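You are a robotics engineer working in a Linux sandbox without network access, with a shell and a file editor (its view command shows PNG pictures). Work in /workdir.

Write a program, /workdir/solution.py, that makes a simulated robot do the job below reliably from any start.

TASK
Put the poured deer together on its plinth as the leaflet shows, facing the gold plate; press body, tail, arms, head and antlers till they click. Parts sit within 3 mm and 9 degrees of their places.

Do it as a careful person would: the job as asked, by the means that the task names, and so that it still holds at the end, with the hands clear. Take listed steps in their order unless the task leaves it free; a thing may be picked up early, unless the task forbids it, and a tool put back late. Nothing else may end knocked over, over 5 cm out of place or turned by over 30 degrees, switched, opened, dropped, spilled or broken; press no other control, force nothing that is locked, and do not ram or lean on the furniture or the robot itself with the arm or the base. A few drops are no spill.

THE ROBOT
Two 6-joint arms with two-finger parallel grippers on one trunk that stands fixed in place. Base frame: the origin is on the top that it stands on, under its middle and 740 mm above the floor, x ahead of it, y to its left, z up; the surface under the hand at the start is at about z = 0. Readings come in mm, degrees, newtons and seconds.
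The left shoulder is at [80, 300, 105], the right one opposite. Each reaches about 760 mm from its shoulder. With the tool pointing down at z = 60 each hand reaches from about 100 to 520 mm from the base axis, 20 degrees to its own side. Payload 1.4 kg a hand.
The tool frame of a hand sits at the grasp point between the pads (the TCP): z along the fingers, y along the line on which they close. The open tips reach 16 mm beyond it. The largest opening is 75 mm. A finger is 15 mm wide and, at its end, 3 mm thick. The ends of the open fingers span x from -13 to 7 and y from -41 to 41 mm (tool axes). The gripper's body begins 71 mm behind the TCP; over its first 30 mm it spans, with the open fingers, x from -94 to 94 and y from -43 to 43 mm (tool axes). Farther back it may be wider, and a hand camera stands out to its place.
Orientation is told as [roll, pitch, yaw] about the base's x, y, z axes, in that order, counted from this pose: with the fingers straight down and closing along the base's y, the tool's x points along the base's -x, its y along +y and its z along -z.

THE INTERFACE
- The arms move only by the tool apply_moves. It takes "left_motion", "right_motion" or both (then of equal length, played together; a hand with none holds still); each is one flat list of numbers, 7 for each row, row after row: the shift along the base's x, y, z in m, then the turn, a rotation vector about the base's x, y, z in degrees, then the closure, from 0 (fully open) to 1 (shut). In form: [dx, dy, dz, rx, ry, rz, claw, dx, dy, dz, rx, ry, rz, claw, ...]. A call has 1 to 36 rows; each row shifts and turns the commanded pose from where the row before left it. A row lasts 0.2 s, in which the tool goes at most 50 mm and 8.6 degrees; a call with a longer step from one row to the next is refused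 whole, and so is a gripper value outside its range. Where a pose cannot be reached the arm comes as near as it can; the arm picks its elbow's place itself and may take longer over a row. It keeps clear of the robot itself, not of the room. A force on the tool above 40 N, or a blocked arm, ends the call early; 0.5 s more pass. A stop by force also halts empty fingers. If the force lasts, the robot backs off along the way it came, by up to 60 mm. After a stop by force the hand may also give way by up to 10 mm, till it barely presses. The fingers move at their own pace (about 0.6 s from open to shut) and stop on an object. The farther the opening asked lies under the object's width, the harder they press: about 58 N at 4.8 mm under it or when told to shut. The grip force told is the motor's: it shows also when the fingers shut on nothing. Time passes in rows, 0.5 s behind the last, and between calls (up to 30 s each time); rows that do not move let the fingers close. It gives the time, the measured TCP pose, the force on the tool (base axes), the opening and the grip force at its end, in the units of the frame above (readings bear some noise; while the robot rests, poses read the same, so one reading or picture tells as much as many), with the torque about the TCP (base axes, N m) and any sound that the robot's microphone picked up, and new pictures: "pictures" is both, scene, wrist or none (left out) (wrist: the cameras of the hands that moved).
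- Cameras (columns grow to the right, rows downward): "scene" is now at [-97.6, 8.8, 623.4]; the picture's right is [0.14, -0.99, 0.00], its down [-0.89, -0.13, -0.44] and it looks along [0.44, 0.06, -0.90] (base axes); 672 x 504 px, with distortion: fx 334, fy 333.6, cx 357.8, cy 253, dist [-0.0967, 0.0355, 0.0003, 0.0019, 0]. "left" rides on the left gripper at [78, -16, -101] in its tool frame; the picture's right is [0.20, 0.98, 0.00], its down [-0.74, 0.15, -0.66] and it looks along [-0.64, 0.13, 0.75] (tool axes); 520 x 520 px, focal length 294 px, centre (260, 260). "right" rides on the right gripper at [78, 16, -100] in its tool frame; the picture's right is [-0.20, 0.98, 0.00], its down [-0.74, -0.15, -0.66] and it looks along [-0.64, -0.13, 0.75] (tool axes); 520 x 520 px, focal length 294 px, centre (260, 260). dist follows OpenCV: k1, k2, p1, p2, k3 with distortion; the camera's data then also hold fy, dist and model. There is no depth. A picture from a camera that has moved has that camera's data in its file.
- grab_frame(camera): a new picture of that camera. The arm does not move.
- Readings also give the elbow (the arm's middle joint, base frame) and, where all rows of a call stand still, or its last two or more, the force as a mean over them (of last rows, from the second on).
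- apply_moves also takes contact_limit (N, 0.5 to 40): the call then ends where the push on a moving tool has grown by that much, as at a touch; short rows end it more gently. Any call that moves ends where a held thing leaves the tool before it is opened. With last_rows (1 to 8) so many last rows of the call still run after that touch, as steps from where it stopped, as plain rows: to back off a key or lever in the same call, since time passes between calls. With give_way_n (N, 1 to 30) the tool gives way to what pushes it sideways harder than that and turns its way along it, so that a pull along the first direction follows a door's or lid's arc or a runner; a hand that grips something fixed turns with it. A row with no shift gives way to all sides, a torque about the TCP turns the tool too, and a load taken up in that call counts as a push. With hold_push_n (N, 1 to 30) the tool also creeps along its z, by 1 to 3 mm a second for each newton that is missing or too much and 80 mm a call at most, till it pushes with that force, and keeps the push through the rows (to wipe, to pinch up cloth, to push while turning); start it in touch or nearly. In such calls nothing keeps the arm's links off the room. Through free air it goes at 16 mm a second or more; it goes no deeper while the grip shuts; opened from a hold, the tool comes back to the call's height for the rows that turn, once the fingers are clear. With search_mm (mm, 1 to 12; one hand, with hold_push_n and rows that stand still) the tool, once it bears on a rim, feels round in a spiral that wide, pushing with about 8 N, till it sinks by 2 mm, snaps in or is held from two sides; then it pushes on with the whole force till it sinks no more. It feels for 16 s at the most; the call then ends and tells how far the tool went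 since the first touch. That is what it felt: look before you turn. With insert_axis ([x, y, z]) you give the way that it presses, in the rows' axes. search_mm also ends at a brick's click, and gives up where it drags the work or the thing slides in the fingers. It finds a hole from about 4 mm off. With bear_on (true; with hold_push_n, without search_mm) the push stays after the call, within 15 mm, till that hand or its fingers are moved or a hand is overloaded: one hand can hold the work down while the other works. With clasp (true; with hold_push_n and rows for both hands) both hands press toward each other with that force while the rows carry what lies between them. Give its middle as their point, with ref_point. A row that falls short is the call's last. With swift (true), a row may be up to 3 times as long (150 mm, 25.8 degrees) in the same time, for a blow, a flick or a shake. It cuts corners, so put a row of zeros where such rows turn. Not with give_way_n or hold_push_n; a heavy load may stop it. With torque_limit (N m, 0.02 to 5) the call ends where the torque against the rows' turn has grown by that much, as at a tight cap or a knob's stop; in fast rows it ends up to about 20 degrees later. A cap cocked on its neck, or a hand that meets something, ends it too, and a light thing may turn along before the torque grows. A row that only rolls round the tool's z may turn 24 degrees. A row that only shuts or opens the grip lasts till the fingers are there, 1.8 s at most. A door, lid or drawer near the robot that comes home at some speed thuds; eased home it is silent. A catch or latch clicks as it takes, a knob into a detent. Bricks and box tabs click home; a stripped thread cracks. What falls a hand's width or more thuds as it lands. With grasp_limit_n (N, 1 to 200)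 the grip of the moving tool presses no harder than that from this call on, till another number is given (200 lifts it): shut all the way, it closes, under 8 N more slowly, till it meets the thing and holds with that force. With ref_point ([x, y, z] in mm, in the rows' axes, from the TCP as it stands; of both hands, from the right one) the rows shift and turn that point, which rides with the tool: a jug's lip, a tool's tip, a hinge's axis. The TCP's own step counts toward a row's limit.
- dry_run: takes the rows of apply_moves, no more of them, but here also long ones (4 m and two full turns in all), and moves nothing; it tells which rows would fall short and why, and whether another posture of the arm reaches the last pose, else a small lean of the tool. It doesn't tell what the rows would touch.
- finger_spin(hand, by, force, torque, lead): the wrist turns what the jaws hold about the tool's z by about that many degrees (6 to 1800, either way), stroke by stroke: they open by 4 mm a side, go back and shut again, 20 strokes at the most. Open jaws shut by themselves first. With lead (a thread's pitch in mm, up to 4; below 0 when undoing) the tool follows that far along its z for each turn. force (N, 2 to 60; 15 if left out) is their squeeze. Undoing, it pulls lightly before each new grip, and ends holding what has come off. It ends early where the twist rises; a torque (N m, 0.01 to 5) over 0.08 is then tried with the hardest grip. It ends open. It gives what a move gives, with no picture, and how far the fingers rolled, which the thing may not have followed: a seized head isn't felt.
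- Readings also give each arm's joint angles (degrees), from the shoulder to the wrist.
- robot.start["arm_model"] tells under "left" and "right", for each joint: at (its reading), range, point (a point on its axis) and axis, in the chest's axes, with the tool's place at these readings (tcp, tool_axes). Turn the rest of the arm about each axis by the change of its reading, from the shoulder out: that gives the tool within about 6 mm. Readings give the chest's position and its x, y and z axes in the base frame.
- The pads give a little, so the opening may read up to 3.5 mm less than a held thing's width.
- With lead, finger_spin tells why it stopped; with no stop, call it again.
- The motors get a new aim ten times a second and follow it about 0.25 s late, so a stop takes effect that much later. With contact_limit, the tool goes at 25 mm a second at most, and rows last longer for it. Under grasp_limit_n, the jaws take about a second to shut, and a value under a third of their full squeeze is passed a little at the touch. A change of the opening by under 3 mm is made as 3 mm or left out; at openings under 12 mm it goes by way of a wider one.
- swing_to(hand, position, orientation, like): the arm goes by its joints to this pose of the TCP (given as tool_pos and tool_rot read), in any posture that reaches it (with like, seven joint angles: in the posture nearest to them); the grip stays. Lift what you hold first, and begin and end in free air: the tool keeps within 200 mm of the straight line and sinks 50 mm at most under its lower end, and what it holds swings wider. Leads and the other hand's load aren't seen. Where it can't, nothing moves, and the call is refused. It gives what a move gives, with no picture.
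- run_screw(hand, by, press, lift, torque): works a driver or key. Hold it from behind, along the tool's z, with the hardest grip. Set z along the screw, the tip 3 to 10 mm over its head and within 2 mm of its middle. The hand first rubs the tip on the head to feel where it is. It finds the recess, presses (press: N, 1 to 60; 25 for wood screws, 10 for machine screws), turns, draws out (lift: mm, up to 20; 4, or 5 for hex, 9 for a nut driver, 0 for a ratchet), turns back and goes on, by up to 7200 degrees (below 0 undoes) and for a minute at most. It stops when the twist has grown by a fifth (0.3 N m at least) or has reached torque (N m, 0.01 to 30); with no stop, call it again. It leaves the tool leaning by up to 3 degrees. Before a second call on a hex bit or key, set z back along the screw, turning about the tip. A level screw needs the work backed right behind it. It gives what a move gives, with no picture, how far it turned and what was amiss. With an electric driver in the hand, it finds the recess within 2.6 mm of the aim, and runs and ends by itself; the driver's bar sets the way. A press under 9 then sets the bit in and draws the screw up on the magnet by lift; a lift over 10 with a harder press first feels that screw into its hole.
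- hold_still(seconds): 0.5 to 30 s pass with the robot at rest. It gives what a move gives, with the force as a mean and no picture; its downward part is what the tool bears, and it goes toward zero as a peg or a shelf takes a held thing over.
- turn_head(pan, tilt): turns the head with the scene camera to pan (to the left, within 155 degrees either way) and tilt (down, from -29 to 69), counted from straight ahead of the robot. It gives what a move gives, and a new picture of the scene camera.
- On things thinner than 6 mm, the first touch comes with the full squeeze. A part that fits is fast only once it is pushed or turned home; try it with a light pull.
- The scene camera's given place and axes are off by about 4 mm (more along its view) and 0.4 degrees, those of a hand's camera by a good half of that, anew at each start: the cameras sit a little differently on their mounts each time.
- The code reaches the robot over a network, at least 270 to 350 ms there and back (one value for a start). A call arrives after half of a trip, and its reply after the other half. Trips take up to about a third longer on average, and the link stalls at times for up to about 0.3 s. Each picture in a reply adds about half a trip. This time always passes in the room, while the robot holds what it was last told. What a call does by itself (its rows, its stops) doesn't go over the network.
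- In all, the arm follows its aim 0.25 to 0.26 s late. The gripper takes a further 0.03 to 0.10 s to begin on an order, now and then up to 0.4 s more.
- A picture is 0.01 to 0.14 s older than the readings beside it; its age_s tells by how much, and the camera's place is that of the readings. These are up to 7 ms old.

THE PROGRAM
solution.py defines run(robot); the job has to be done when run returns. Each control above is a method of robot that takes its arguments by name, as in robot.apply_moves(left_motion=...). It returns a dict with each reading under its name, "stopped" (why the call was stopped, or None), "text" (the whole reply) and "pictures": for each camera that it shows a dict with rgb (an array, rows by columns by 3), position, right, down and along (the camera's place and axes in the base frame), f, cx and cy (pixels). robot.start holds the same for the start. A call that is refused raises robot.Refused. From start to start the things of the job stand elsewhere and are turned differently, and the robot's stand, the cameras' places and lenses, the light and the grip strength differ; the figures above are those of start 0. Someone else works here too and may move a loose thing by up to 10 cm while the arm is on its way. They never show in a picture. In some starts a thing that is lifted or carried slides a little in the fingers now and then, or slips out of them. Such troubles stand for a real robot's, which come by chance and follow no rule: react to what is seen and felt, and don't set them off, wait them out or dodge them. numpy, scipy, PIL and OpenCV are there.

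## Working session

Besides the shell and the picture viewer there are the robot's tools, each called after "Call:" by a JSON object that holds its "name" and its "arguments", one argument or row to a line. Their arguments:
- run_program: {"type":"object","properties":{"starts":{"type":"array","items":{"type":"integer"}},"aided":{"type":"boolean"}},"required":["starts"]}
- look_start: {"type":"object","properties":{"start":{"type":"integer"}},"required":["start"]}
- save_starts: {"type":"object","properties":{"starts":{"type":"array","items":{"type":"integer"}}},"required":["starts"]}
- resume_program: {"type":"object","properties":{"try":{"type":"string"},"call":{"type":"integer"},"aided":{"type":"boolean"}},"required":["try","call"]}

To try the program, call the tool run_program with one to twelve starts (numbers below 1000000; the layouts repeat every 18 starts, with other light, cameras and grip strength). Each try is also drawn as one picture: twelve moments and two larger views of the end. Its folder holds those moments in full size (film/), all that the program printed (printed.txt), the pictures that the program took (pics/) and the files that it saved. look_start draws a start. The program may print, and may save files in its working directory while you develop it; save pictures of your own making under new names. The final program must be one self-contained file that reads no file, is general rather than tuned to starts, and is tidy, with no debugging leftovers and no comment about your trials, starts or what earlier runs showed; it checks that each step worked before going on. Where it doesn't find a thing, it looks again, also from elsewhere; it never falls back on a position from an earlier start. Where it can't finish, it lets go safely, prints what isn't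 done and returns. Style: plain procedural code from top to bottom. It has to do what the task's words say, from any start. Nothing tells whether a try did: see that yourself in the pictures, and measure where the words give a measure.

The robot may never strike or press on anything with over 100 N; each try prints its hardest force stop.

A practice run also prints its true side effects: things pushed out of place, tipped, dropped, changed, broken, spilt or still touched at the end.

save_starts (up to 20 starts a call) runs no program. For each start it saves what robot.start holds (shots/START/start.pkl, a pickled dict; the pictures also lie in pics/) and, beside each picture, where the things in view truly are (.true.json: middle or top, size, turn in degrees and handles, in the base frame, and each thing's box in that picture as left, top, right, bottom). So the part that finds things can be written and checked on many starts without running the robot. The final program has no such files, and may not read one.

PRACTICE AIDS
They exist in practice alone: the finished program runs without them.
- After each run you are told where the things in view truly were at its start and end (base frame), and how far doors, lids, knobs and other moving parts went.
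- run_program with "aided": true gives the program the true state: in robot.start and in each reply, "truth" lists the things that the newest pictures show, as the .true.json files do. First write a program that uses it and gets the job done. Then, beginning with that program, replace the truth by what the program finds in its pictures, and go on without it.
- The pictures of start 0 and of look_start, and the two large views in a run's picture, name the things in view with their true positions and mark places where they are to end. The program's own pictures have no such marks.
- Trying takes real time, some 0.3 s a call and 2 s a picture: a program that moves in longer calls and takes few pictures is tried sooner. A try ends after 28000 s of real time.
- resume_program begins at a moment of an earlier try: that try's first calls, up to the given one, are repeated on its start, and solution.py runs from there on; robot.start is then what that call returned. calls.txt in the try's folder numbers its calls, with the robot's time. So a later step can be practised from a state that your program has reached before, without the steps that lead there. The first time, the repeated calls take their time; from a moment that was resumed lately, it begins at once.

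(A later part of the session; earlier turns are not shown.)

Call:
{"name": "run_program", "arguments": {
  "starts": [112,113,114,115,116,117,118,119,120,121,122,123],
  "aided": true
}}

```text
start 112: the program ran to its end; ended at 1592 s after 569 calls; force stops 0; side effects: none; picture: runs/031_start112/film.png
truly, at the start (base frame, mm): figure plinth middle [297.0, 70.0, 32.0], turned -147.0 degrees; deer leg middle [205.0, 260.0, 18.0], turned -176.0 degrees; deer leg middle [297.0, 230.0, 18.0], turned 80.0 degrees; bell collar middle [158.0, -118.0, 6.0], turned -125.0 degrees; deer body middle [128.0, 47.0, 37.0], turned 87.0 degrees; deer head middle [125.0, 178.0, 23.0], turned -167.0 degrees; deer tail middle [323.0, -149.0, 51.0], turned -72.0 degrees; deer arm middle [394.0, -333.0, 10.0], turned -81.0 degrees; antler middle [299.0, -113.0, 61.0], turned -162.0 degrees; deer arm middle [425.0, 74.0, 10.0], turned -63.0 degrees; antler middle [338.0, -233.0, 61.0], turned 18.0 degrees; figure parts rack middle [319.0, -150.0, 22.0], turned -72.0 degrees; deer leaflet middle [582.0, 111.0, 133.0], turned -90.0 degrees
truly, at the end (base frame, mm): figure plinth middle [297.0, 69.0, 32.0], turned -146.0 degrees; deer leg middle [311.0, 78.0, 32.0], turned 40.0 degrees; deer leg middle [283.0, 60.0, 32.0], turned -4.0 degrees; bell collar middle [295.0, 73.0, 106.0], turned -146.0 degrees; deer body middle [300.0, 65.0, 87.0], turned -146.0 degrees; deer head middle [125.0, 178.0, 23.0], turned -167.0 degrees; deer tail middle [316.0, 41.0, 74.0], turned -146.0 degrees; deer arm middle [267.0, 49.0, 89.0], turned -146.0 degrees; deer arm middle [327.0, 89.0, 89.0], turned -145.0 degrees; figure parts rack middle [319.0, -151.0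, 22.0], turned -72.0 degrees; deer leaflet middle [588.0, 110.0, 133.0], turned -91.0 degrees
body: the left arm stopped on its way: stopped in row 25 (left hand): the held thing left the tool; the commanded pose is now the measured one
body: the body has slipped out of the left hand
body: the left arm stopped on its way: stopped in row 4 (left hand): the held thing left the tool; the commanded pose is now the measured one
body: the body has slipped out of the left hand
body: no clear way for the left arm
head: the right arm stopped on its way: out of reach
head: the right arm stopped on its way: out of reach
head: the right arm stopped on its way: out of reach
head: the right arm stopped on its way: out of reach
head: the right hand does not get round the head
head: the right arm stopped on its way: out of reach
head: the right arm stopped on its way: out of reach
head: the right arm stopped on its way: out of reach
head: the right arm stopped on its way: out of reach
head: the right arm stopped on its way: out of reach
Stopping: the head could not be brought home.
The hands could not be cleared: the right arm stopped on its way: out of reach.
Not done: head, gold antler, blue antler.

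start 113: the program ran to its end; ended at 1831 s after 655 calls; force stops 0; side effects: none; picture: runs/031_start113/film.png
truly, at the start (base frame, mm): figure plinth middle [302.0, 137.0, 32.0], turned -95.0 degrees; deer leg middle [173.0, 225.0, 18.0], turned -47.0 degrees; deer leg middle [129.0, 431.0, 18.0], turned 48.0 degrees; bell collar middle [171.0, 305.0, 6.0], turned 159.0 degrees; deer body middle [358.0, 401.0, 37.0], turned 79.0 degrees; deer head middle [328.0, 256.0, 23.0], turned -170.0 degrees; deer tail middle [247.0, -123.0, 51.0], turned -69.0 degrees; deer arm middle [282.0, -68.0, 10.0], turned -69.0 degrees; antler middle [221.0, -88.0, 61.0], turned -159.0 degrees; deer arm middle [178.0, 46.0, 10.0], turned 17.0 degrees; antler middle [268.0, -206.0, 61.0], turned 21.0 degrees; figure parts rack middle [244.0, -125.0, 22.0], turned -69.0 degrees; deer leaflet middle [609.0, 124.0, 133.0], turned -88.0 degrees
truly, at the end (base frame, mm): figure plinth middle [302.0, 136.0, 32.0], turned -98.0 degrees; deer leg middle [304.0, 153.0, 32.0], turned -42.0 degrees; deer leg middle [299.0, 120.0, 32.0], turned -114.0 degrees; bell collar middle [297.0, 136.0, 106.0], turned -96.0 degrees; deer body middle [307.0, 136.0, 87.0], turned -97.0 degrees; deer head middle [298.0, 137.0, 135.0], turned -97.0 degrees; deer tail middle [335.0, 132.0, 74.0], turned -95.0 degrees; deer arm middle [297.0, 101.0, 89.0], turned -98.0 degrees; antler middle [299.0, 117.0, 176.0], turned -97.0 degrees; deer arm middle [306.0, 172.0, 89.0], turned -99.0 degrees; antler middle [304.0, 158.0, 175.0], turned -96.0 degrees
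orange arm: the orange arm has slipped out of the right hand
blue antler: the blue antler does not click
The deer is put together.

start 114: the program ran to its end; ended at 1394 s after 525 calls; force stops 0; side effects: none; picture: runs/031_start114/film.png
truly, at the start (base frame, mm): figure plinth middle [225.0, -42.0, 32.0], turned -116.0 degrees; deer leg middle [305.0, 167.0, 18.0], turned -95.0 degrees; deer leg middle [434.0, 150.0, 18.0], turned 103.0 degrees; bell collar middle [351.0, -142.0, 6.0], turned 58.0 degrees; deer body middle [126.0, 112.0, 37.0], turned 154.0 degrees; deer head middle [465.0, 358.0, 23.0], turned 85.0 degrees; deer tail middle [449.0, -139.0, 51.0], turned -81.0 degrees; deer arm middle [307.0, 80.0, 10.0], turned -12.0 degrees; antler middle [431.0, -99.0, 61.0], turned -171.0 degrees; deer arm middle [468.0, -341.0, 10.0], turned -77.0 degrees; antler middle [450.0, -224.0, 61.0], turned 9.0 degrees; figure parts rack middle [445.0, -140.0, 22.0], turned -81.0 degrees; deer leaflet middle [645.0, 31.0, 133.0], turned -100.0 degrees
truly, at the end (base frame, mm): figure plinth middle [226.0, -41.0, 32.0], turned -118.0 degrees; deer leg middle [218.0, -56.0, 32.0], turned 175.0 degrees; deer leg middle [234.0, -26.0, 32.0], turned -148.0 degrees; bell collar middle [222.0, -39.0, 106.0], turned -118.0 degrees; deer body middle [230.0, -43.0, 87.0], turned -118.0 degrees; deer head middle [222.0, -39.0, 135.0], turned -117.0 degrees; deer tail middle [256.0, -57.0, 74.0], turned -118.0 degrees; deer arm middle [209.0, -73.0, 89.0], turned -118.0 degrees; antler middle [217.0, -58.0, 176.0], turned -116.0 degrees; deer arm middle [242.0, -9.0, 89.0], turned -118.0 degrees; antler middle [235.0, -22.0, 175.0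], turned -118.0 degrees
blue antler: the blue antler has slipped out of the left hand
The deer is put together.

start 115: the program ran to its end; ended at 1501 s after 539 calls; force stops 0; side effects: none; picture: runs/031_start115/film.png
truly, at the start (base frame, mm): figure plinth middle [236.0, 231.0, 32.0], turned -56.0 degrees; deer leg middle [167.0, 116.0, 18.0], turned 32.0 degrees; deer leg middle [394.0, 91.0, 18.0], turned 17.0 degrees; bell collar middle [454.0, -288.0, 6.0], turned 14.0 degrees; deer body middle [403.0, 347.0, 37.0], turned -58.0 degrees; deer head middle [406.0, 507.0, 23.0], turned 146.0 degrees; deer tail middle [283.0, -159.0, 51.0], turned -74.0 degrees; deer arm middle [298.0, 2.0, 10.0], turned 8.0 degrees; antler middle [260.0, -122.0, 61.0], turned -164.0 degrees; deer arm middle [299.0, 60.0, 10.0], turned -155.0 degrees; antler middle [295.0, -243.0, 61.0], turned 16.0 degrees; figure parts rack middle [279.0, -160.0, 22.0], turned -74.0 degrees; deer leaflet middle [618.0, -10.0, 133.0], turned -83.0 degrees
truly, at the end (base frame, mm): figure plinth middle [236.0, 230.0, 32.0], turned -59.0 degrees; deer leg middle [227.0, 244.0, 32.0], turned 37.0 degrees; deer leg middle [245.0, 215.0, 32.0], turned 20.0 degrees; bell collar middle [232.0, 227.0, 106.0], turned -58.0 degrees; deer body middle [240.0, 232.0, 87.0], turned -59.0 degrees; deer head middle [232.0, 228.0, 135.0], turned -58.0 degrees; deer tail middle [265.0, 248.0, 74.0], turned -59.0 degrees; deer arm middle [254.0, 199.0, 89.0], turned -59.0 degrees; antler middle [246.0, 213.0, 176.0], turned -58.0 degrees; deer arm middle [217.0, 261.0, 89.0], turned -60.0 degrees; antler middle [225.0, 248.0, 176.0], turned -59.0 degrees; figure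 parts rack middle [279.0, -160.0, 22.0], turned -74.0 degrees
The deer is put together.

start 116: the program ran to its end; ended at 1351 s after 509 calls; force stops 0; side effects: none; picture: runs/031_start116/film.png
truly, at the start (base frame, mm): figure plinth middle [371.0, 162.0, 32.0], turned 173.0 degrees; deer leg middle [293.0, 345.0, 18.0], turned 11.0 degrees; bell collar middle [326.0, 263.0, 6.0], turned 120.0 degrees; deer body middle [470.0, 365.0, 37.0], turned -139.0 degrees; deer head middle [223.0, 134.0, 23.0], turned 82.0 degrees; deer tail middle [319.0, -25.0, 51.0], turned -93.0 degrees; deer arm middle [487.0, 220.0, 10.0], turned 134.0 degrees; antler middle [310.0, 17.0, 61.0], turned 177.0 degrees; deer arm middle [465.0, -14.0, 10.0], turned -129.0 degrees; antler middle [304.0, -109.0, 61.0], turned -3.0 degrees; figure parts rack middle [315.0, -25.0, 22.0], turned -93.0 degrees; deer leaflet middle [656.0, 103.0, 133.0], turned -91.0 degrees
truly, at the end (base frame, mm): figure plinth middle [370.0, 163.0, 32.0], turned 173.0 degrees; deer leg middle [353.0, 164.0, 32.0], turned -85.0 degrees; bell collar middle [371.0, 167.0, 106.0], turned 173.0 degrees; deer body middle [370.0, 158.0, 87.0], turned 172.0 degrees; deer head middle [371.0, 167.0, 136.0], turned 174.0 degrees; deer tail middle [366.0, 129.0, 74.0], turned 174.0 degrees; deer arm middle [335.0, 167.0, 89.0], turned 173.0 degrees; antler middle [352.0, 165.0, 176.0], turned 174.0 degrees; antler middle [393.0, 161.0, 175.0], turned 175.0 degrees
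The deer is put together.

start 117: the program ran to its end; ended at 1589 s after 600 calls; force stops 0; side effects: none; picture: runs/031_start117/film.png
truly, at the start (base frame, mm): figure plinth middle [437.0, -113.0, 32.0], turned -169.0 degrees; deer leg middle [220.0, 50.0, 18.0], turned -104.0 degrees; deer leg middle [341.0, 265.0, 18.0], turned 139.0 degrees; bell collar middle [333.0, -71.0, 6.0], turned 121.0 degrees; deer body middle [136.0, 30.0, 37.0], turned -9.0 degrees; deer head middle [387.0, 101.0, 23.0], turned 158.0 degrees; deer tail middle [367.0, -308.0, 51.0], turned -114.0 degrees; deer arm middle [226.0, -335.0, 10.0], turned 143.0 degrees; antler middle [374.0, -265.0, 61.0], turned 156.0 degrees; deer arm middle [318.0, -149.0, 10.0], turned -44.0 degrees; antler middle [322.0, -380.0, 61.0], turned -24.0 degrees; figure parts rack middle [363.0, -307.0, 22.0], turned -114.0 degrees; deer leaflet middle [624.0, -101.0, 133.0], turned -91.0 degrees
truly, at the end (base frame, mm): figure plinth middle [431.0, -117.0, 32.0], turned -171.0 degrees; deer leg middle [415.0, -120.0, 32.0], turned -48.0 degrees; deer leg middle [448.0, -115.0, 32.0], turned 93.0 degrees; bell collar middle [430.0, -112.0, 106.0], turned -170.0 degrees; deer body middle [432.0, -122.0, 87.0], turned -171.0 degrees; deer head middle [431.0, -113.0, 136.0], turned -171.0 degrees; deer tail middle [437.0, -151.0, 74.0], turned -172.0 degrees; deer arm middle [396.0, -123.0, 89.0], turned -170.0 degrees; antler middle [413.0, -120.0, 176.0], turned -171.0 degrees; deer arm middle [467.0, -111.0, 89.0], turned -171.0 degrees; antler middle [453.0, -114.0, 175.0], turned -172.0 degrees; figure parts rack middle [363.0, -307.0, 22.0], turned -115.0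 degrees
head: the fingers missed the head
head: the left arm does not reach that far
The deer is put together.

start 118: the program ran to its end; ended at 1577 s after 560 calls; force stops 0; side effects: none; picture: runs/031_start118/film.png
truly, at the start (base frame, mm): figure plinth middle [204.0, 52.0, 32.0], turned 159.0 degrees; deer leg middle [384.0, 314.0, 18.0], turned -72.0 degrees; deer leg middle [423.0, 70.0, 18.0], turned 2.0 degrees; bell collar middle [227.0, -96.0, 6.0], turned -111.0 degrees; deer body middle [138.0, 209.0, 37.0], turned -167.0 degrees; deer head middle [448.0, 387.0, 23.0], turned -174.0 degrees; deer tail middle [348.0, -203.0, 51.0], turned -63.0 degrees; deer arm middle [319.0, 152.0, 10.0], turned -133.0 degrees; antler middle [319.0, -171.0, 61.0], turned -153.0 degrees; deer arm middle [228.0, -257.0, 10.0], turned 168.0 degrees; antler middle [376.0, -284.0, 61.0], turned 27.0 degrees; figure parts rack middle [345.0, -205.0, 22.0], turned -63.0 degrees; deer leaflet middle [576.0, 33.0, 133.0], turned -96.0 degrees
truly, at the end (base frame, mm): figure plinth middle [204.0, 53.0, 32.0], turned 157.0 degrees; deer leg middle [188.0, 59.0, 32.0], turned 74.0 degrees; bell collar middle [205.0, 56.0, 106.0], turned 156.0 degrees; deer body middle [202.0, 48.0, 87.0], turned 156.0 degrees; deer head middle [206.0, 56.0, 135.0], turned 157.0 degrees; deer tail middle [190.0, 21.0, 74.0], turned 156.0 degrees; deer arm middle [171.0, 67.0, 89.0], turned 156.0 degrees; antler middle [186.0, 60.0, 176.0], turned 158.0 degrees; deer arm middle [237.0, 38.0, 89.0], turned 156.0 degrees; antler middle [224.0, 45.0, 175.0], turned 157.0 degrees; figure parts rack middle [343.0, -205.0, 22.0], turned -64.0 degrees
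body: the right arm stopped on its way: out of reach
The deer is put together.

start 119: the program ran to its end; ended at 1505 s after 550 calls; force stops 0; side effects: none; picture: runs/031_start119/film.png
truly, at the start (base frame, mm): figure plinth middle [210.0, 224.0, 32.0], turned -142.0 degrees; deer leg middle [330.0, 69.0, 18.0], turned 105.0 degrees; deer leg middle [375.0, 488.0, 18.0], turned -17.0 degrees; bell collar middle [452.0, -144.0, 6.0], turned -10.0 degrees; deer body middle [450.0, 448.0, 37.0], turned -75.0 degrees; deer head middle [431.0, 311.0, 23.0], turned -157.0 degrees; deer tail middle [467.0, 75.0, 51.0], turned -89.0 degrees; deer arm middle [357.0, 409.0, 10.0], turned 170.0 degrees; antler middle [455.0, 117.0, 61.0], turned -179.0 degrees; deer arm middle [259.0, 109.0, 10.0], turned -94.0 degrees; antler middle [457.0, -9.0, 61.0], turned 1.0 degrees; deer leaflet middle [654.0, 279.0, 133.0], turned -92.0 degrees; figure parts rack middle [463.0, 75.0, 22.0], turned -89.0 degrees
truly, at the end (base frame, mm): figure plinth middle [248.0, 226.0, 32.0], turned -165.0 degrees; deer leg middle [232.0, 221.0, 32.0], turned -94.0 degrees; bell collar middle [247.0, 230.0, 106.0], turned -169.0 degrees; deer body middle [249.0, 221.0, 87.0], turned -165.0 degrees; deer head middle [247.0, 230.0, 136.0], turned -165.0 degrees; deer tail middle [257.0, 193.0, 74.0], turned -165.0 degrees; deer arm middle [213.0, 216.0, 89.0], turned -165.0 degrees; antler middle [229.0, 221.0, 176.0], turned -166.0 degrees; antler middle [268.0, 232.0, 175.0], turned -165.0 degrees
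The deer is put together.

start 120: the program ran to its end; ended at 922 s after 291 calls; force stops 0; side effects: deer body on the floor; picture: runs/031_start120/film.png
truly, at the start (base frame, mm): figure plinth middle [156.0, -13.0, 32.0], turned -129.0 degrees; deer leg middle [362.0, -12.0, 18.0], turned 74.0 degrees; deer leg middle [318.0, 244.0, 18.0], turned -179.0 degrees; bell collar middle [172.0, -237.0, 6.0], turned 86.0 degrees; deer body middle [221.0, 177.0, 37.0], turned -109.0 degrees; deer head middle [414.0, 275.0, 23.0], turned 144.0 degrees; deer tail middle [385.0, -221.0, 51.0], turned -101.0 degrees; deer arm middle [408.0, 73.0, 10.0], turned 78.0 degrees; antler middle [382.0, -178.0, 61.0], turned 169.0 degrees; deer arm middle [260.0, -161.0, 10.0], turned -92.0 degrees; antler middle [357.0, -301.0, 61.0], turned -11.0 degrees; figure parts rack middle [381.0, -221.0, 22.0], turned -101.0 degrees; deer leaflet middle [598.0, -53.0, 133.0], turned -85.0 degrees
truly, at the end (base frame, mm): figure plinth middle [156.0, -13.0, 32.0], turned -129.0 degrees; deer leg middle [145.0, -26.0, 32.0], turned 34.0 degrees; deer leg middle [167.0, 0.0, 32.0], turned 32.0 degrees; bell collar middle [172.0, -237.0, 6.0], turned 86.0 degrees; deer head middle [414.0, 275.0, 23.0], turned 144.0 degrees; deer tail middle [385.0, -221.0, 51.0], turned -101.0 degrees; deer arm middle [408.0, 73.0, 10.0], turned 78.0 degrees; antler middle [382.0, -178.0, 61.0], turned 169.0 degrees; deer arm middle [260.0, -161.0, 10.0], turned -92.0 degrees; antler middle [357.0, -301.0, 61.0], turned -11.0 degrees; figure parts rack middle [381.0, -221.0, 22.0], turned -101.0 degrees
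first leg: the first leg is not where it should be
body: the left arm stopped on its way: stopped in row 8 (left hand): the held thing left the tool; the commanded pose is now the measured one
body: the body has slipped out of the left hand
body: the right arm stopped on its way: stopped in row 11 (right hand): the held thing left the tool; the commanded pose is now the measured one
body: the body has slipped out of the right hand
body: the body is nowhere to be seen
body: the body is nowhere to be seen
body: the body is nowhere to be seen
Stopping: the body could not be brought home.
Not done: body, tail, orange arm, green arm, collar, head, gold antler, blue antler.

start 121: the program ran to its end; ended at 1448 s after 586 calls; force stops 1, the hardest at 40 N; side effects: none; picture: runs/031_start121/film.png
truly, at the start (base frame, mm): figure plinth middle [403.0, 187.0, 32.0], turned -145.0 degrees; deer leg middle [317.0, 10.0, 18.0], turned 46.0 degrees; deer leg middle [336.0, 315.0, 18.0], turned 42.0 degrees; bell collar middle [221.0, 19.0, 6.0], turned -144.0 degrees; deer body middle [156.0, 180.0, 37.0], turned -125.0 degrees; deer head middle [248.0, 179.0, 23.0], turned 92.0 degrees; deer tail middle [377.0, -147.0, 51.0], turned -105.0 degrees; deer arm middle [483.0, -141.0, 10.0], turned 19.0 degrees; antler middle [377.0, -104.0, 61.0], turned 165.0 degrees; deer arm middle [270.0, -195.0, 10.0], turned -169.0 degrees; antler middle [344.0, -225.0, 61.0], turned -15.0 degrees; figure parts rack middle [373.0, -146.0, 22.0], turned -105.0 degrees; deer leaflet middle [612.0, 200.0, 133.0], turned -94.0 degrees
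truly, at the end (base frame, mm): figure plinth middle [400.0, 186.0, 32.0], turned -145.0 degrees; deer leg middle [386.0, 177.0, 32.0], turned -26.0 degrees; bell collar middle [397.0, 190.0, 106.0], turned -145.0 degrees; deer body middle [403.0, 182.0, 87.0], turned -145.0 degrees; deer head middle [398.0, 190.0, 136.0], turned -144.0 degrees; deer tail middle [420.0, 159.0, 74.0], turned -143.0 degrees; deer arm middle [371.0, 166.0, 89.0], turned -145.0 degrees; antler middle [384.0, 176.0, 176.0], turned -144.0 degrees; antler middle [417.0, 200.0, 175.0], turned -143.0 degrees
orange arm: the right hand does not get round the orange arm
gold antler: the fingers missed the gold antler
The deer is put together.

start 122: the program ran to its end; ended at 1574 s after 585 calls; force stops 0; side effects: none; picture: runs/031_start122/film.png
truly, at the start (base frame, mm): figure plinth middle [377.0, 95.0, 32.0], turned -167.0 degrees; deer leg middle [127.0, -8.0, 18.0], turned 115.0 degrees; deer leg middle [325.0, -11.0, 18.0], turned -63.0 degrees; bell collar middle [169.0, -175.0, 6.0], turned 44.0 degrees; deer body middle [352.0, 247.0, 37.0], turned 46.0 degrees; deer head middle [338.0, 370.0, 23.0], turned 60.0 degrees; deer tail middle [338.0, -178.0, 51.0], turned -69.0 degrees; deer arm middle [194.0, 26.0, 10.0], turned 54.0 degrees; antler middle [312.0, -143.0, 61.0], turned -159.0 degrees; deer arm middle [405.0, -177.0, 8.0], turned 112.0 degrees; antler middle [358.0, -261.0, 61.0], turned 21.0 degrees; figure parts rack middle [334.0, -180.0, 22.0], turned -69.0 degrees; deer leaflet middle [618.0, 88.0, 133.0], turned -88.0 degrees
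truly, at the end (base frame, mm): figure plinth middle [377.0, 96.0, 32.0], turned -168.0 degrees; deer leg middle [361.0, 93.0, 32.0], turned 40.0 degrees; bell collar middle [376.0, 100.0, 106.0], turned -170.0 degrees; deer body middle [378.0, 91.0, 87.0], turned -168.0 degrees; deer head middle [377.0, 100.0, 136.0], turned -166.0 degrees; deer tail middle [385.0, 63.0, 74.0], turned -166.0 degrees; deer arm middle [342.0, 89.0, 89.0], turned -168.0 degrees; antler middle [359.0, 92.0, 176.0], turned -165.0 degrees; antler middle [399.0, 102.0, 175.0], turned -166.0 degrees; figure parts rack middle [333.0, -181.0, 22.0], turned -69.0 degrees
The deer is put together.

start 123: the program ran to its end; ended at 1870 s after 650 calls; force stops 0; side effects: none; picture: runs/031_start123/film.png
truly, at the start (base frame, mm): figure plinth middle [349.0, -62.0, 32.0], turned 91.0 degrees; deer leg middle [490.0, -45.0, 18.0], turned 93.0 degrees; deer leg middle [292.0, 230.0, 18.0], turned -140.0 degrees; bell collar middle [110.0, -189.0, 6.0], turned -41.0 degrees; deer body middle [276.0, 121.0, 37.0], turned -63.0 degrees; deer head middle [178.0, -4.0, 23.0], turned 47.0 degrees; deer tail middle [408.0, -246.0, 51.0], turned -61.0 degrees; deer arm middle [481.0, -401.0, 10.0], turned 107.0 degrees; antler middle [378.0, -215.0, 61.0], turned -151.0 degrees; antler middle [439.0, -325.0, 61.0], turned 29.0 degrees; figure parts rack middle [405.0, -248.0, 22.0], turned -61.0 degrees; deer leaflet middle [645.0, -117.0, 133.0], turned -93.0 degrees
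truly, at the end (base frame, mm): figure plinth middle [350.0, -61.0, 32.0], turned 91.0 degrees; deer leg middle [350.0, -44.0, 32.0], turned 142.0 degrees; deer leg middle [351.0, -78.0, 32.0], turned -140.0 degrees; bell collar middle [355.0, -61.0, 106.0], turned 94.0 degrees; deer body middle [345.0, -61.0, 87.0], turned 91.0 degrees; deer head middle [354.0, -62.0, 136.0], turned 91.0 degrees; deer tail middle [316.0, -62.0, 74.0], turned 90.0 degrees; deer arm middle [350.0, -26.0, 89.0], turned 92.0 degrees; antler middle [350.0, -43.0, 176.0], turned 93.0 degrees; deer arm middle [350.0, -97.0, 89.0], turned 90.0 degrees; antler middle [351.0, -83.0, 175.0], turned 90.0 degrees; figure parts rack middle [403.0, -247.0, 22.0], turned -61.0 degrees
The deer is put together.
```

```bash
cd /workdir; for s in $(seq 112 123); do tail -1 runs/031_start$s/out.txt; done; grep -n "!!\|plan " runs/031_start112/out.txt | cut -c1-220 | head -80
```

```text
[569] real time 2649 cpu 514 MB 420
[655] real time 3025 cpu 587 MB 445
[525] real time 2387 cpu 349 MB 378
[539] real time 2582 cpu 414 MB 420
[509] real time 2323 cpu 338 MB 394
[600] real time 2624 cpu 396 MB 403
[560] real time 2732 cpu 472 MB 399
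[550] real time 2584 cpu 425 MB 424
[291] real time 1403 cpu 237 MB 325
[586] real time 2409 cpu 340 MB 411
[585] real time 2612 cpu 411 MB 392
[650] real time 3161 cpu 634 MB 443
30:[45] plan first leg left to plinth 0.6 pad [ 1.  0. 23.] tilt 14 14 5s
36:[56] plan first leg left to plinth 0.1 pad [ 1. -0. 22.] tilt 15 15 4s
46:[73] plan second leg left to plinth 0.2 pad [-1.  1. 17.] tilt 0 0 4s
52:[86] plan second leg left to plinth 0.0 pad [-0.  1. 17.] tilt 0 0 3s
64:[110] plan body left to plinth 1.0 pad [ 0. -0. 52.] tilt 15 14 0s
70:[127] plan body left to plinth 0.2 pad [-1.  0. 51.] tilt 14 14 0s
72:[128] !! body: the left arm stopped on its way: stopped in row 25 (left hand): the held thing left the tool; the commanded pose is now the measured one
73:[129] !! body: the body has slipped out of the left hand
86:[150] plan body left to right 8.7 pad [ 1.  3. 55.] tilt 16  2s
92:[163] !! body: the left arm stopped on its way: stopped in row 4 (left hand): the held thing left the tool; the commanded pose is now the measured one
93:[164] !! body: the body has slipped out of the left hand
104:[180] plan body left to None 9.6 pad [-0. -2. 53.] tilt 37 59 2s
111:[195] plan body left to None 8.0 pad [ 0. -2. 52.] tilt 37 59 2s
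112:[195] !! body: no clear way for the left arm
116:[203] plan body left to None 7.9 pad [ 0. -2. 52.] tilt 44 59 2s
130:[216] plan body right to plinth 0.8 pad [ 0. -0. 52.] tilt 14 14 0s
136:[229] plan body right to plinth 0.1 pad [ 0. -0. 50.] tilt 14 14 0s
150:[256] plan tail right to body 0.7 pad [-0.  4. 14.] tilt 2 0 0s
156:[275] plan tail right to body 1.0 pad [-0.  4. 13.] tilt 2 1 0s
173:[299] plan orange arm right to left 9.9 pad [ 21.   3. -18.] tilt 8  1s
179:[309] plan orange arm right to left 8.6 pad [ 21.   3. -18.] tilt 7  1s
185:[326] plan orange arm left to body 2.7 pad [7. 0. 9.] tilt 79 20 0s
200:[349] plan green arm left to right 12.3 pad [ 22.  -3. -18.] tilt 10  14s
206:[363] plan green arm left to right 10.9 pad [ 22.  -3. -17.] tilt 10  3s
211:[380] plan green arm right to body 4.4 pad [ 6. -0.  8.] tilt 57 20 0s
222:[399] plan green arm left to PRESS 6.6 pad [6. 0. 8.] tilt 0  0s
234:[418] plan collar right to body 2.7 pad [ 1.  1. 10.] tilt 15 14 2s
240:[434] plan collar right to body 0.9 pad [ 0.  0. 10.] tilt 15 16 1s
249:[447] plan head right to body 10.8 pad [ 1. -3. 22.] tilt 23 23 3s
253:[455] !! head: the right arm stopped on its way: out of reach
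256:[466] plan head right to None 14.8 pad [ 0. -3. 22.] tilt 11 11 11s
260:[474] !! head: the right arm stopped on its way: out of reach
263:[484] plan head right to body 19.2 pad [ 1. -3. 22.] tilt 15 15 14s
267:[494] !! head: the right arm stopped on its way: out of reach
270:[503] plan head right to None 19.3 pad [-1. -3. 22.] tilt 15 15 11s
274:[515] !! head: the right arm stopped on its way: out of reach
277:[526] plan head right to None 21.9 pad [-1. -3. 22.] tilt 23 23 35s
282:[539] !! head: the right hand does not get round the head
285:[550] plan head right to body 22.8 pad [ 2. -4. 21.] tilt 51 50 35s
287:[554] !! head: the right arm stopped on its way: out of reach
289:[557] !! head: the right arm stopped on its way: out of reach
291:[560] !! head: the right arm stopped on its way: out of reach
293:[563] !! head: the right arm stopped on its way: out of reach
295:[566] !! head: the right arm stopped on its way: out of reach
296:[566] !! Stopping: the head could not be brought home.
298:[569] !! The hands could not be cleared: the right arm stopped on its way: out of reach.
299:[569] !! Not done: head, gold antler, blue antler.
```

View /workdir/runs/031_start112/film.png

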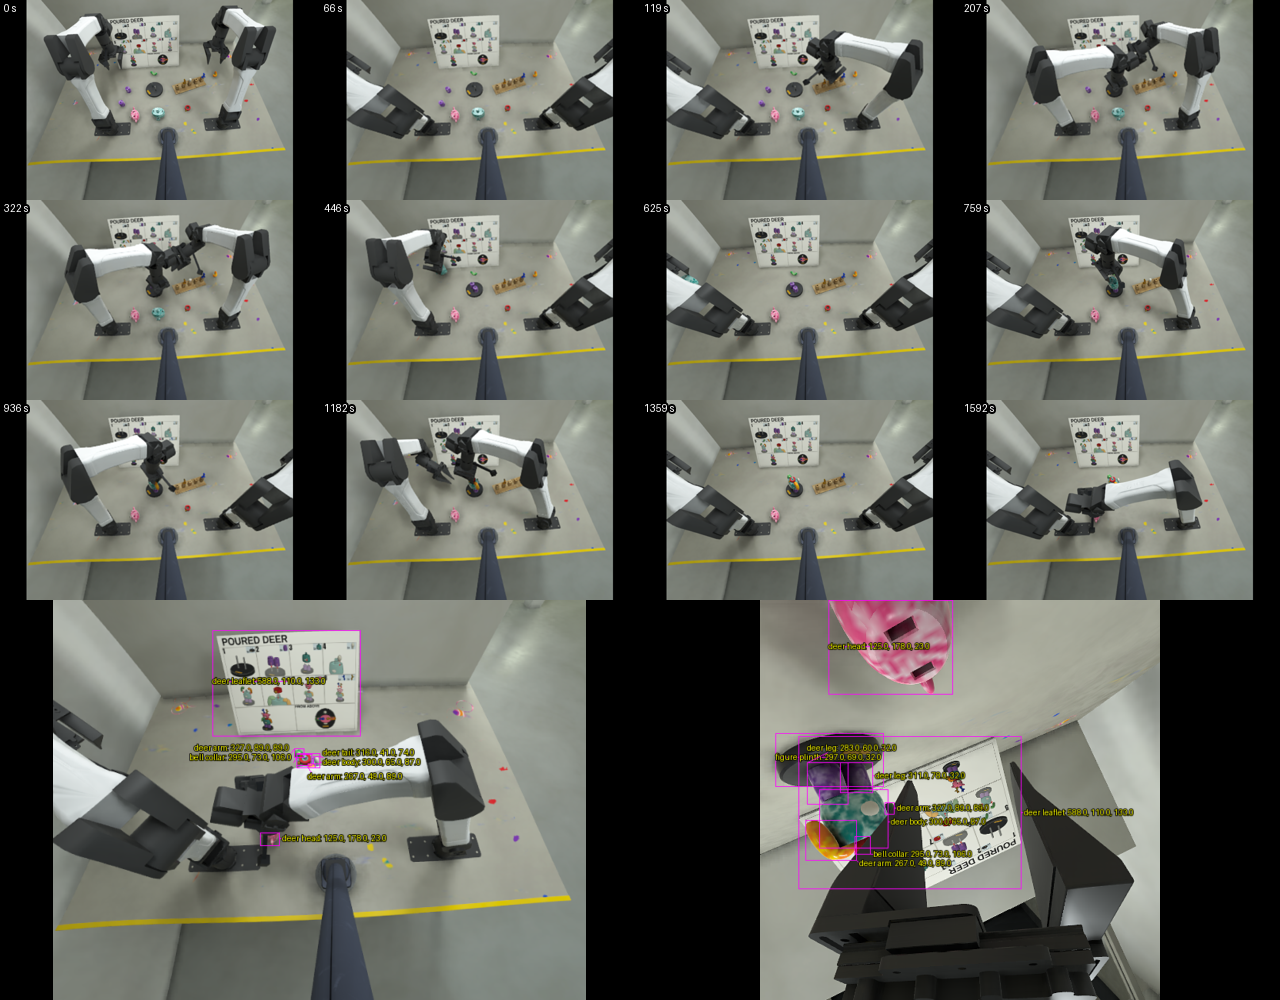

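```bash
cd /workdir; sed -n 245,300p runs/031_start112/out.txt | cut -c1-330; cat src/50_room.py
```

```text
[442] down [-0.5 -0.2  0.4  0.4  0.  -0.2] F [0.3, 0.9, 0.3]
[443] look lr left:95 plin:86 body:87 head:93 grar:96 coll:92 orar:99 file:87 sele:92 rack:100 tail:96
[446] look lr left:95 plin:86 right:95 body:86 head:92 coll:94 grar:98 orar:100 goan:92 file:90 sele:94 blan:92 rack:84 tail:95
[446] left collar on body [-0.2  0.5  0.5 -0.3 -0.1  0.2]
[447] plan head right to body 10.8 pad [ 1. -3. 22.] tilt 23 23 3s
[451] look r right:94 head:97
[453] look r right:93 head:91 plin:100
[455]   ~ right hand out of reach, approached as far as the arm can: row 1 (row 1: the arm would meet the robot's body; short by 5.0 mm and 0.0 degrees)
[455] !! head: the right arm stopped on its way: out of reach
[464] look l left:85 plin:65 body:77 orar:93 coll:90 sele:72 grar:100 file:77
[466] look l body:100 sele:85 left:91 head:94
[466] plan head right to None 14.8 pad [ 0. -3. 22.] tilt 11 11 11s
[471] look r right:80 head:92
[473] look r right:71 head:94
[474]   ~ right hand out of reach, approached as far as the arm can: row 2 (row 2: the arm would meet the robot's body; short by 7.0 mm and 0.0 degrees)
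[474] !! head: the right arm stopped on its way: out of reach
[482] look l left:86 plin:66 body:78 orar:94 coll:91 grar:100 sele:76 file:80
[484] look l body:100 sele:92 left:91 head:92
[484] plan head right to body 19.2 pad [ 1. -3. 22.] tilt 15 15 14s
[489] look r right:94 head:90
[491] look r right:94 head:89 plin:100
[494]   ~ right hand out of reach, approached as far as the arm can: row 1 (row 1: the arm would meet the robot's body; short by 4.0 mm and 0.0 degrees)
[494] !! head: the right arm stopped on its way: out of reach
[501] look l left:85 plin:64 body:77 coll:90 orar:96 sele:76 grar:100 file:75
[503] look l body:100 sele:92 left:91 head:93
[503] plan head right to None 19.3 pad [-1. -3. 22.] tilt 15 15 11s
[508] look r right:75 head:97
[510] look r right:74 head:95
[515]   ~ right hand out of reach, approached as far as the arm can: row 4 (row 4: the arm would meet the robot's body; short by 5.0 mm and 0.0 degrees)
[515] !! head: the right arm stopped on its way: out of reach
[524] look l left:85 plin:64 body:78 orar:94 coll:94 sele:76 file:68 grar:100
[526] look l body:100 sele:93 left:92 head:89
[526] plan head right to None 21.9 pad [-1. -3. 22.] tilt 23 23 35s
[530] look r body:94 head:90 right:75 plin:100 sele:73
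[532]   ~ right hand out of reach, approached as far as the arm can: row 4 (row 4: the arm would meet the robot's body; short by 5.0 mm and 0.0 degrees)
[533] look r head:91 right:58 plin:81 sele:89
[534]   ~ right hand out of reach, approached as far as the arm can: row 1 (row 1: the arm would meet the robot's body; short by 3.0 mm and 0.0 degrees)
[539] !! head: the right hand does not get round the head
[548] look l left:87 plin:62 body:78 orar:97 coll:93 sele:78 grar:100 file:75
[550] look l body:100 left:91 head:95
[550] plan head right to body 22.8 pad [ 2. -4. 21.] tilt 51 50 35s
[554]   ~ right hand out of reach, approached as far as the arm can: row 2 (row 2: the arm would meet the other arm; short by 17.0 mm and 1.0 degrees)
[554] !! head: the right arm stopped on its way: out of reach
[557]   ~ right hand out of reach, approached as far as the arm can: row 1 (row 1: the arm would meet the other arm; short by 5.0 mm and 1.0 degrees)
[557] !! head: the right arm stopped on its way: out of reach
[560]   ~ right hand out of reach, approached as far as the arm can: row 1 (row 1: the arm would meet the other arm; short by 13.0 mm and 2.0 degrees)
[560] !! head: the right arm stopped on its way: out of reach
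[563]   ~ right hand out of reach, approached as far as the arm can: row 1 (row 1: the arm would meet the other arm; short by 12.0 mm and 2.0 degrees)
[563] !! head: the right arm stopped on its way: out of reach
[566]   ~ right hand out of reach, approached as far as the arm can: row 1 (row 1: the arm would meet the other arm; short by 13.0 mm and 2.0 degrees)
[566] !! head: the right arm stopped on its way: out of reach
[566] !! Stopping: the head could not be brought home.
[569]   ~ right hand out of reach, approached as far as the arm can: row 1 (row 1: the arm would meet the other arm; short by 12.0 mm and 2.0 degrees)
[569] !! The hands could not be cleared: the right arm stopped on its way: out of reach.
[569] !! Not done: head, gold antler, blue antler.
[569] real time 2649 cpu 514 MB 420
# ---------------------------------------------------------------- keeping clear

BOOTH = (790, 670)


def distance_field(shape):
    """A grid of distances from a shape, below zero inside it."""
    step = max(2.0, np.ptp(shape["corners"], axis=0).max() / 70)
    low, high = shape["corners"].min(0) - 14, shape["corners"].max(0) + 14 + step
    grid = np.stack(np.meshgrid(*[np.arange(a, b, step) for a, b in zip(low, high)], indexing="ij"), -1).astype(np.float32)
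    values = np.full(grid.shape[:3], np.inf, np.float32)
    for piece in shape["pieces"]:
        if piece["planes"] is not None:
            planes = piece["planes"].astype(np.float32)
            for layer, points in zip(values, grid):
                np.minimum(layer, (points @ planes[:, :3].T + planes[:, 3]).max(-1), out=layer)
    return {"low": low, "high": grid[-1, -1, -1], "step": step, "values": values}


FIELDS = {name: distance_field(shape) for name, shape in {**SHAPES, "finger": FINGERS[1], "wrist": WRIST}.items()}


def distance_to(name, local):
    """How far points [n, 3] in a shape's own frame are from it."""
    field = FIELDS[name]
    inside = np.clip(local, field["low"], field["high"])
    near = map_coordinates(field["values"], ((inside - field["low"]) / field["step"]).T, order=1, mode="nearest")
    return np.where(near > 0, np.hypot(near, np.linalg.norm(local - inside, axis=1)), near)


def carried(T, balls):
    """Balls [m, 4] or [n, m, 4] as the poses T[n] place them."""
    centres = balls[..., :3] @ T[:, :3, :3].transpose(0, 2, 1) + T[:, None, :3, 3]
    return np.concatenate([centres, np.broadcast_to(balls[..., 3:], centres.shape[:2] + (1,))], -1)


def link_balls(hand, q):
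    shoulder, elbow, forearm_end, wrist = np.moveaxis(arm_points(hand, q)[0], 1, 0)
    knuckle = elbow + 60 * (about(2, -SIDE[hand] * q[:, 0]) @ about(1, q[:, 1] + q[:, 2] - 90))[..., 2]
    chain = [(shoulder + (elbow - shoulder) * t, 46) for t in (0.3, 0.55, 0.8)] + [(elbow, 55), (knuckle, 55)]
    chain += [(knuckle + (forearm_end - knuckle) * t, 46) for t in (0.25, 0.5, 0.75, 1)]
    return np.stack([np.c_[centre, np.full(len(q), radius)] for centre, radius in chain], 1)


def arm_balls(hand, q, width):
    """Balls [n, m, 4] that fill an arm at the joint angles q[n], with one opening or one for each."""
    shut = hand_balls(hand, 0)
    balls = shut + np.reshape(width, (-1, 1, 1)) * (hand_balls(hand, 1) - shut)
    balls = np.concatenate([carried(tool_at(hand, q), balls), link_balls(hand, q)], 1)
    return carried(base_error(hand, arm_error(hand))[None], balls.reshape(-1, 4)).reshape(balls.shape)


def gaps_to_things(balls, poses, far=25.0):
    """For each set of balls, the least gap to the table, the booth's walls and the things at poses; far at most."""
    centres, radii = balls[..., :3].reshape(-1, 3), balls[..., 3].ravel()
    gaps = np.minimum(np.minimum.reduce([centres[:, 2], BOOTH[0] - centres[:, 0], BOOTH[1] - np.abs(centres[:, 1])]) - radii, far)
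    for name, pose in poses.items():
        corners = apply(pose, SHAPES[name]["corners"])
        low, high = corners.min(0) - far, corners.max(0) + far
        near = np.flatnonzero(centres[:, 2] - radii < high[2])
        near = near[((centres[near] + radii[near, None] > low) & (centres[near] - radii[near, None] < high)).all(1)]
        if len(near):
            gaps[near] = np.minimum(gaps[near], distance_to(name, apply(inverse(pose), centres[near])) - radii[near])
    return gaps.reshape(balls.shape[:2]).min(1)


def gaps_to_fixtures(hand, balls):
    """The least gap to the head's leaning pole and the arms' feet, less the margin that the robot keeps at most."""
    x, y, z, radius = np.moveaxis(balls, -1, 0)
    gaps = np.hypot(x + z / 4, y) - np.where(z < 50, 64, 50)
    for foot in HANDS:
        ahead, aside = np.abs(x - arm_base(foot)[0]), np.abs(y - arm_base(foot)[1])
        column = np.sqrt(ahead ** 2 + aside ** 2 + np.maximum(z - 105, 0) ** 2) - (55 if foot == hand else 70)
        plate = np.sqrt(sum(np.maximum(off, 0) ** 2 for off in (ahead - 35, aside - 100, z - 20))) - 34
        gaps = np.minimum(gaps, np.where((radius > 50) & (foot == hand), np.inf, np.minimum(column, plate)))
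    return (gaps - radius).min(1)


def gaps_to_hand(balls, width):
    """For each set of balls, given in a tool's frame, the least gap to that hand."""
    x, y, z, radius = np.moveaxis(balls, -1, 0)
    beside = np.stack([x, np.abs(y) - np.reshape(width, (-1, 1)) / 2, z], -1)
    gaps = np.minimum(distance_to("finger", beside.reshape(-1, 3)), distance_to("wrist", balls[..., :3].reshape(-1, 3)) - 6)
    return (gaps.reshape(x.shape) - radius).min(1)


def gaps_to_links(balls, hand, q):
    """For each set of balls, the least gap to the links of an arm at the joint angles q[n] or q[1], less a safe margin."""
    return np.min([(np.linalg.norm(balls[..., :3] - link[:, None, :3], axis=-1) - balls[..., 3] - link[:, 3:]).min(1)
                   for link in np.moveaxis(link_balls(hand, q), 1, 0)], axis=0) - 14


def gaps_to_arm(balls, hand, q, width):
    """For each set of balls, the least gap to an arm at the joint angles q[n] or q[1]."""
    T = base_error(hand, arm_error(hand)) @ tool_at(hand, q)
    return np.minimum(gaps_to_hand(carried(np.linalg.inv(T), balls), width), gaps_to_links(balls, hand, q))


def padded(balls):
    """The balls with a margin that grows with their size."""
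    return np.concatenate([balls[..., :3], balls[..., 3:] + 0.25 * np.minimum(balls[..., 3:], 20)], -1)


def joints_now(hand):
    return joints_at(hand, pose_of(hand))


def balls_now(hand):
    return arm_balls(hand, joints_now(hand)[None], hands[hand]["width"])[0]


def held_by(hand):
    return next((name for name in things if things[name]["on"] == hand), None)


def free_gaps(hand, q, width):
    """At each of the joint angles q[n], the least gap between the arm with its load and all else, as things stand."""
    balls, load = padded(arm_balls(hand, q, width)), held_by(hand)
    if load:
        points = apply(things[load]["pose"], skin(load)[::max(len(skin(load)) // 150, 1)])
        T = base_error(hand, arm_error(hand)) @ tool_at(hand, q)
        balls = np.concatenate([balls, carried(T, np.c_[points, np.full(len(points), 0.5)])], 1)
    return np.minimum.reduce([gaps_to_things(balls, poses_without(load)), gaps_to_fixtures(hand, balls),
                              gaps_to_arm(balls, other(hand), joints_now(other(hand))[None], hands[other(hand)]["width"])])
```

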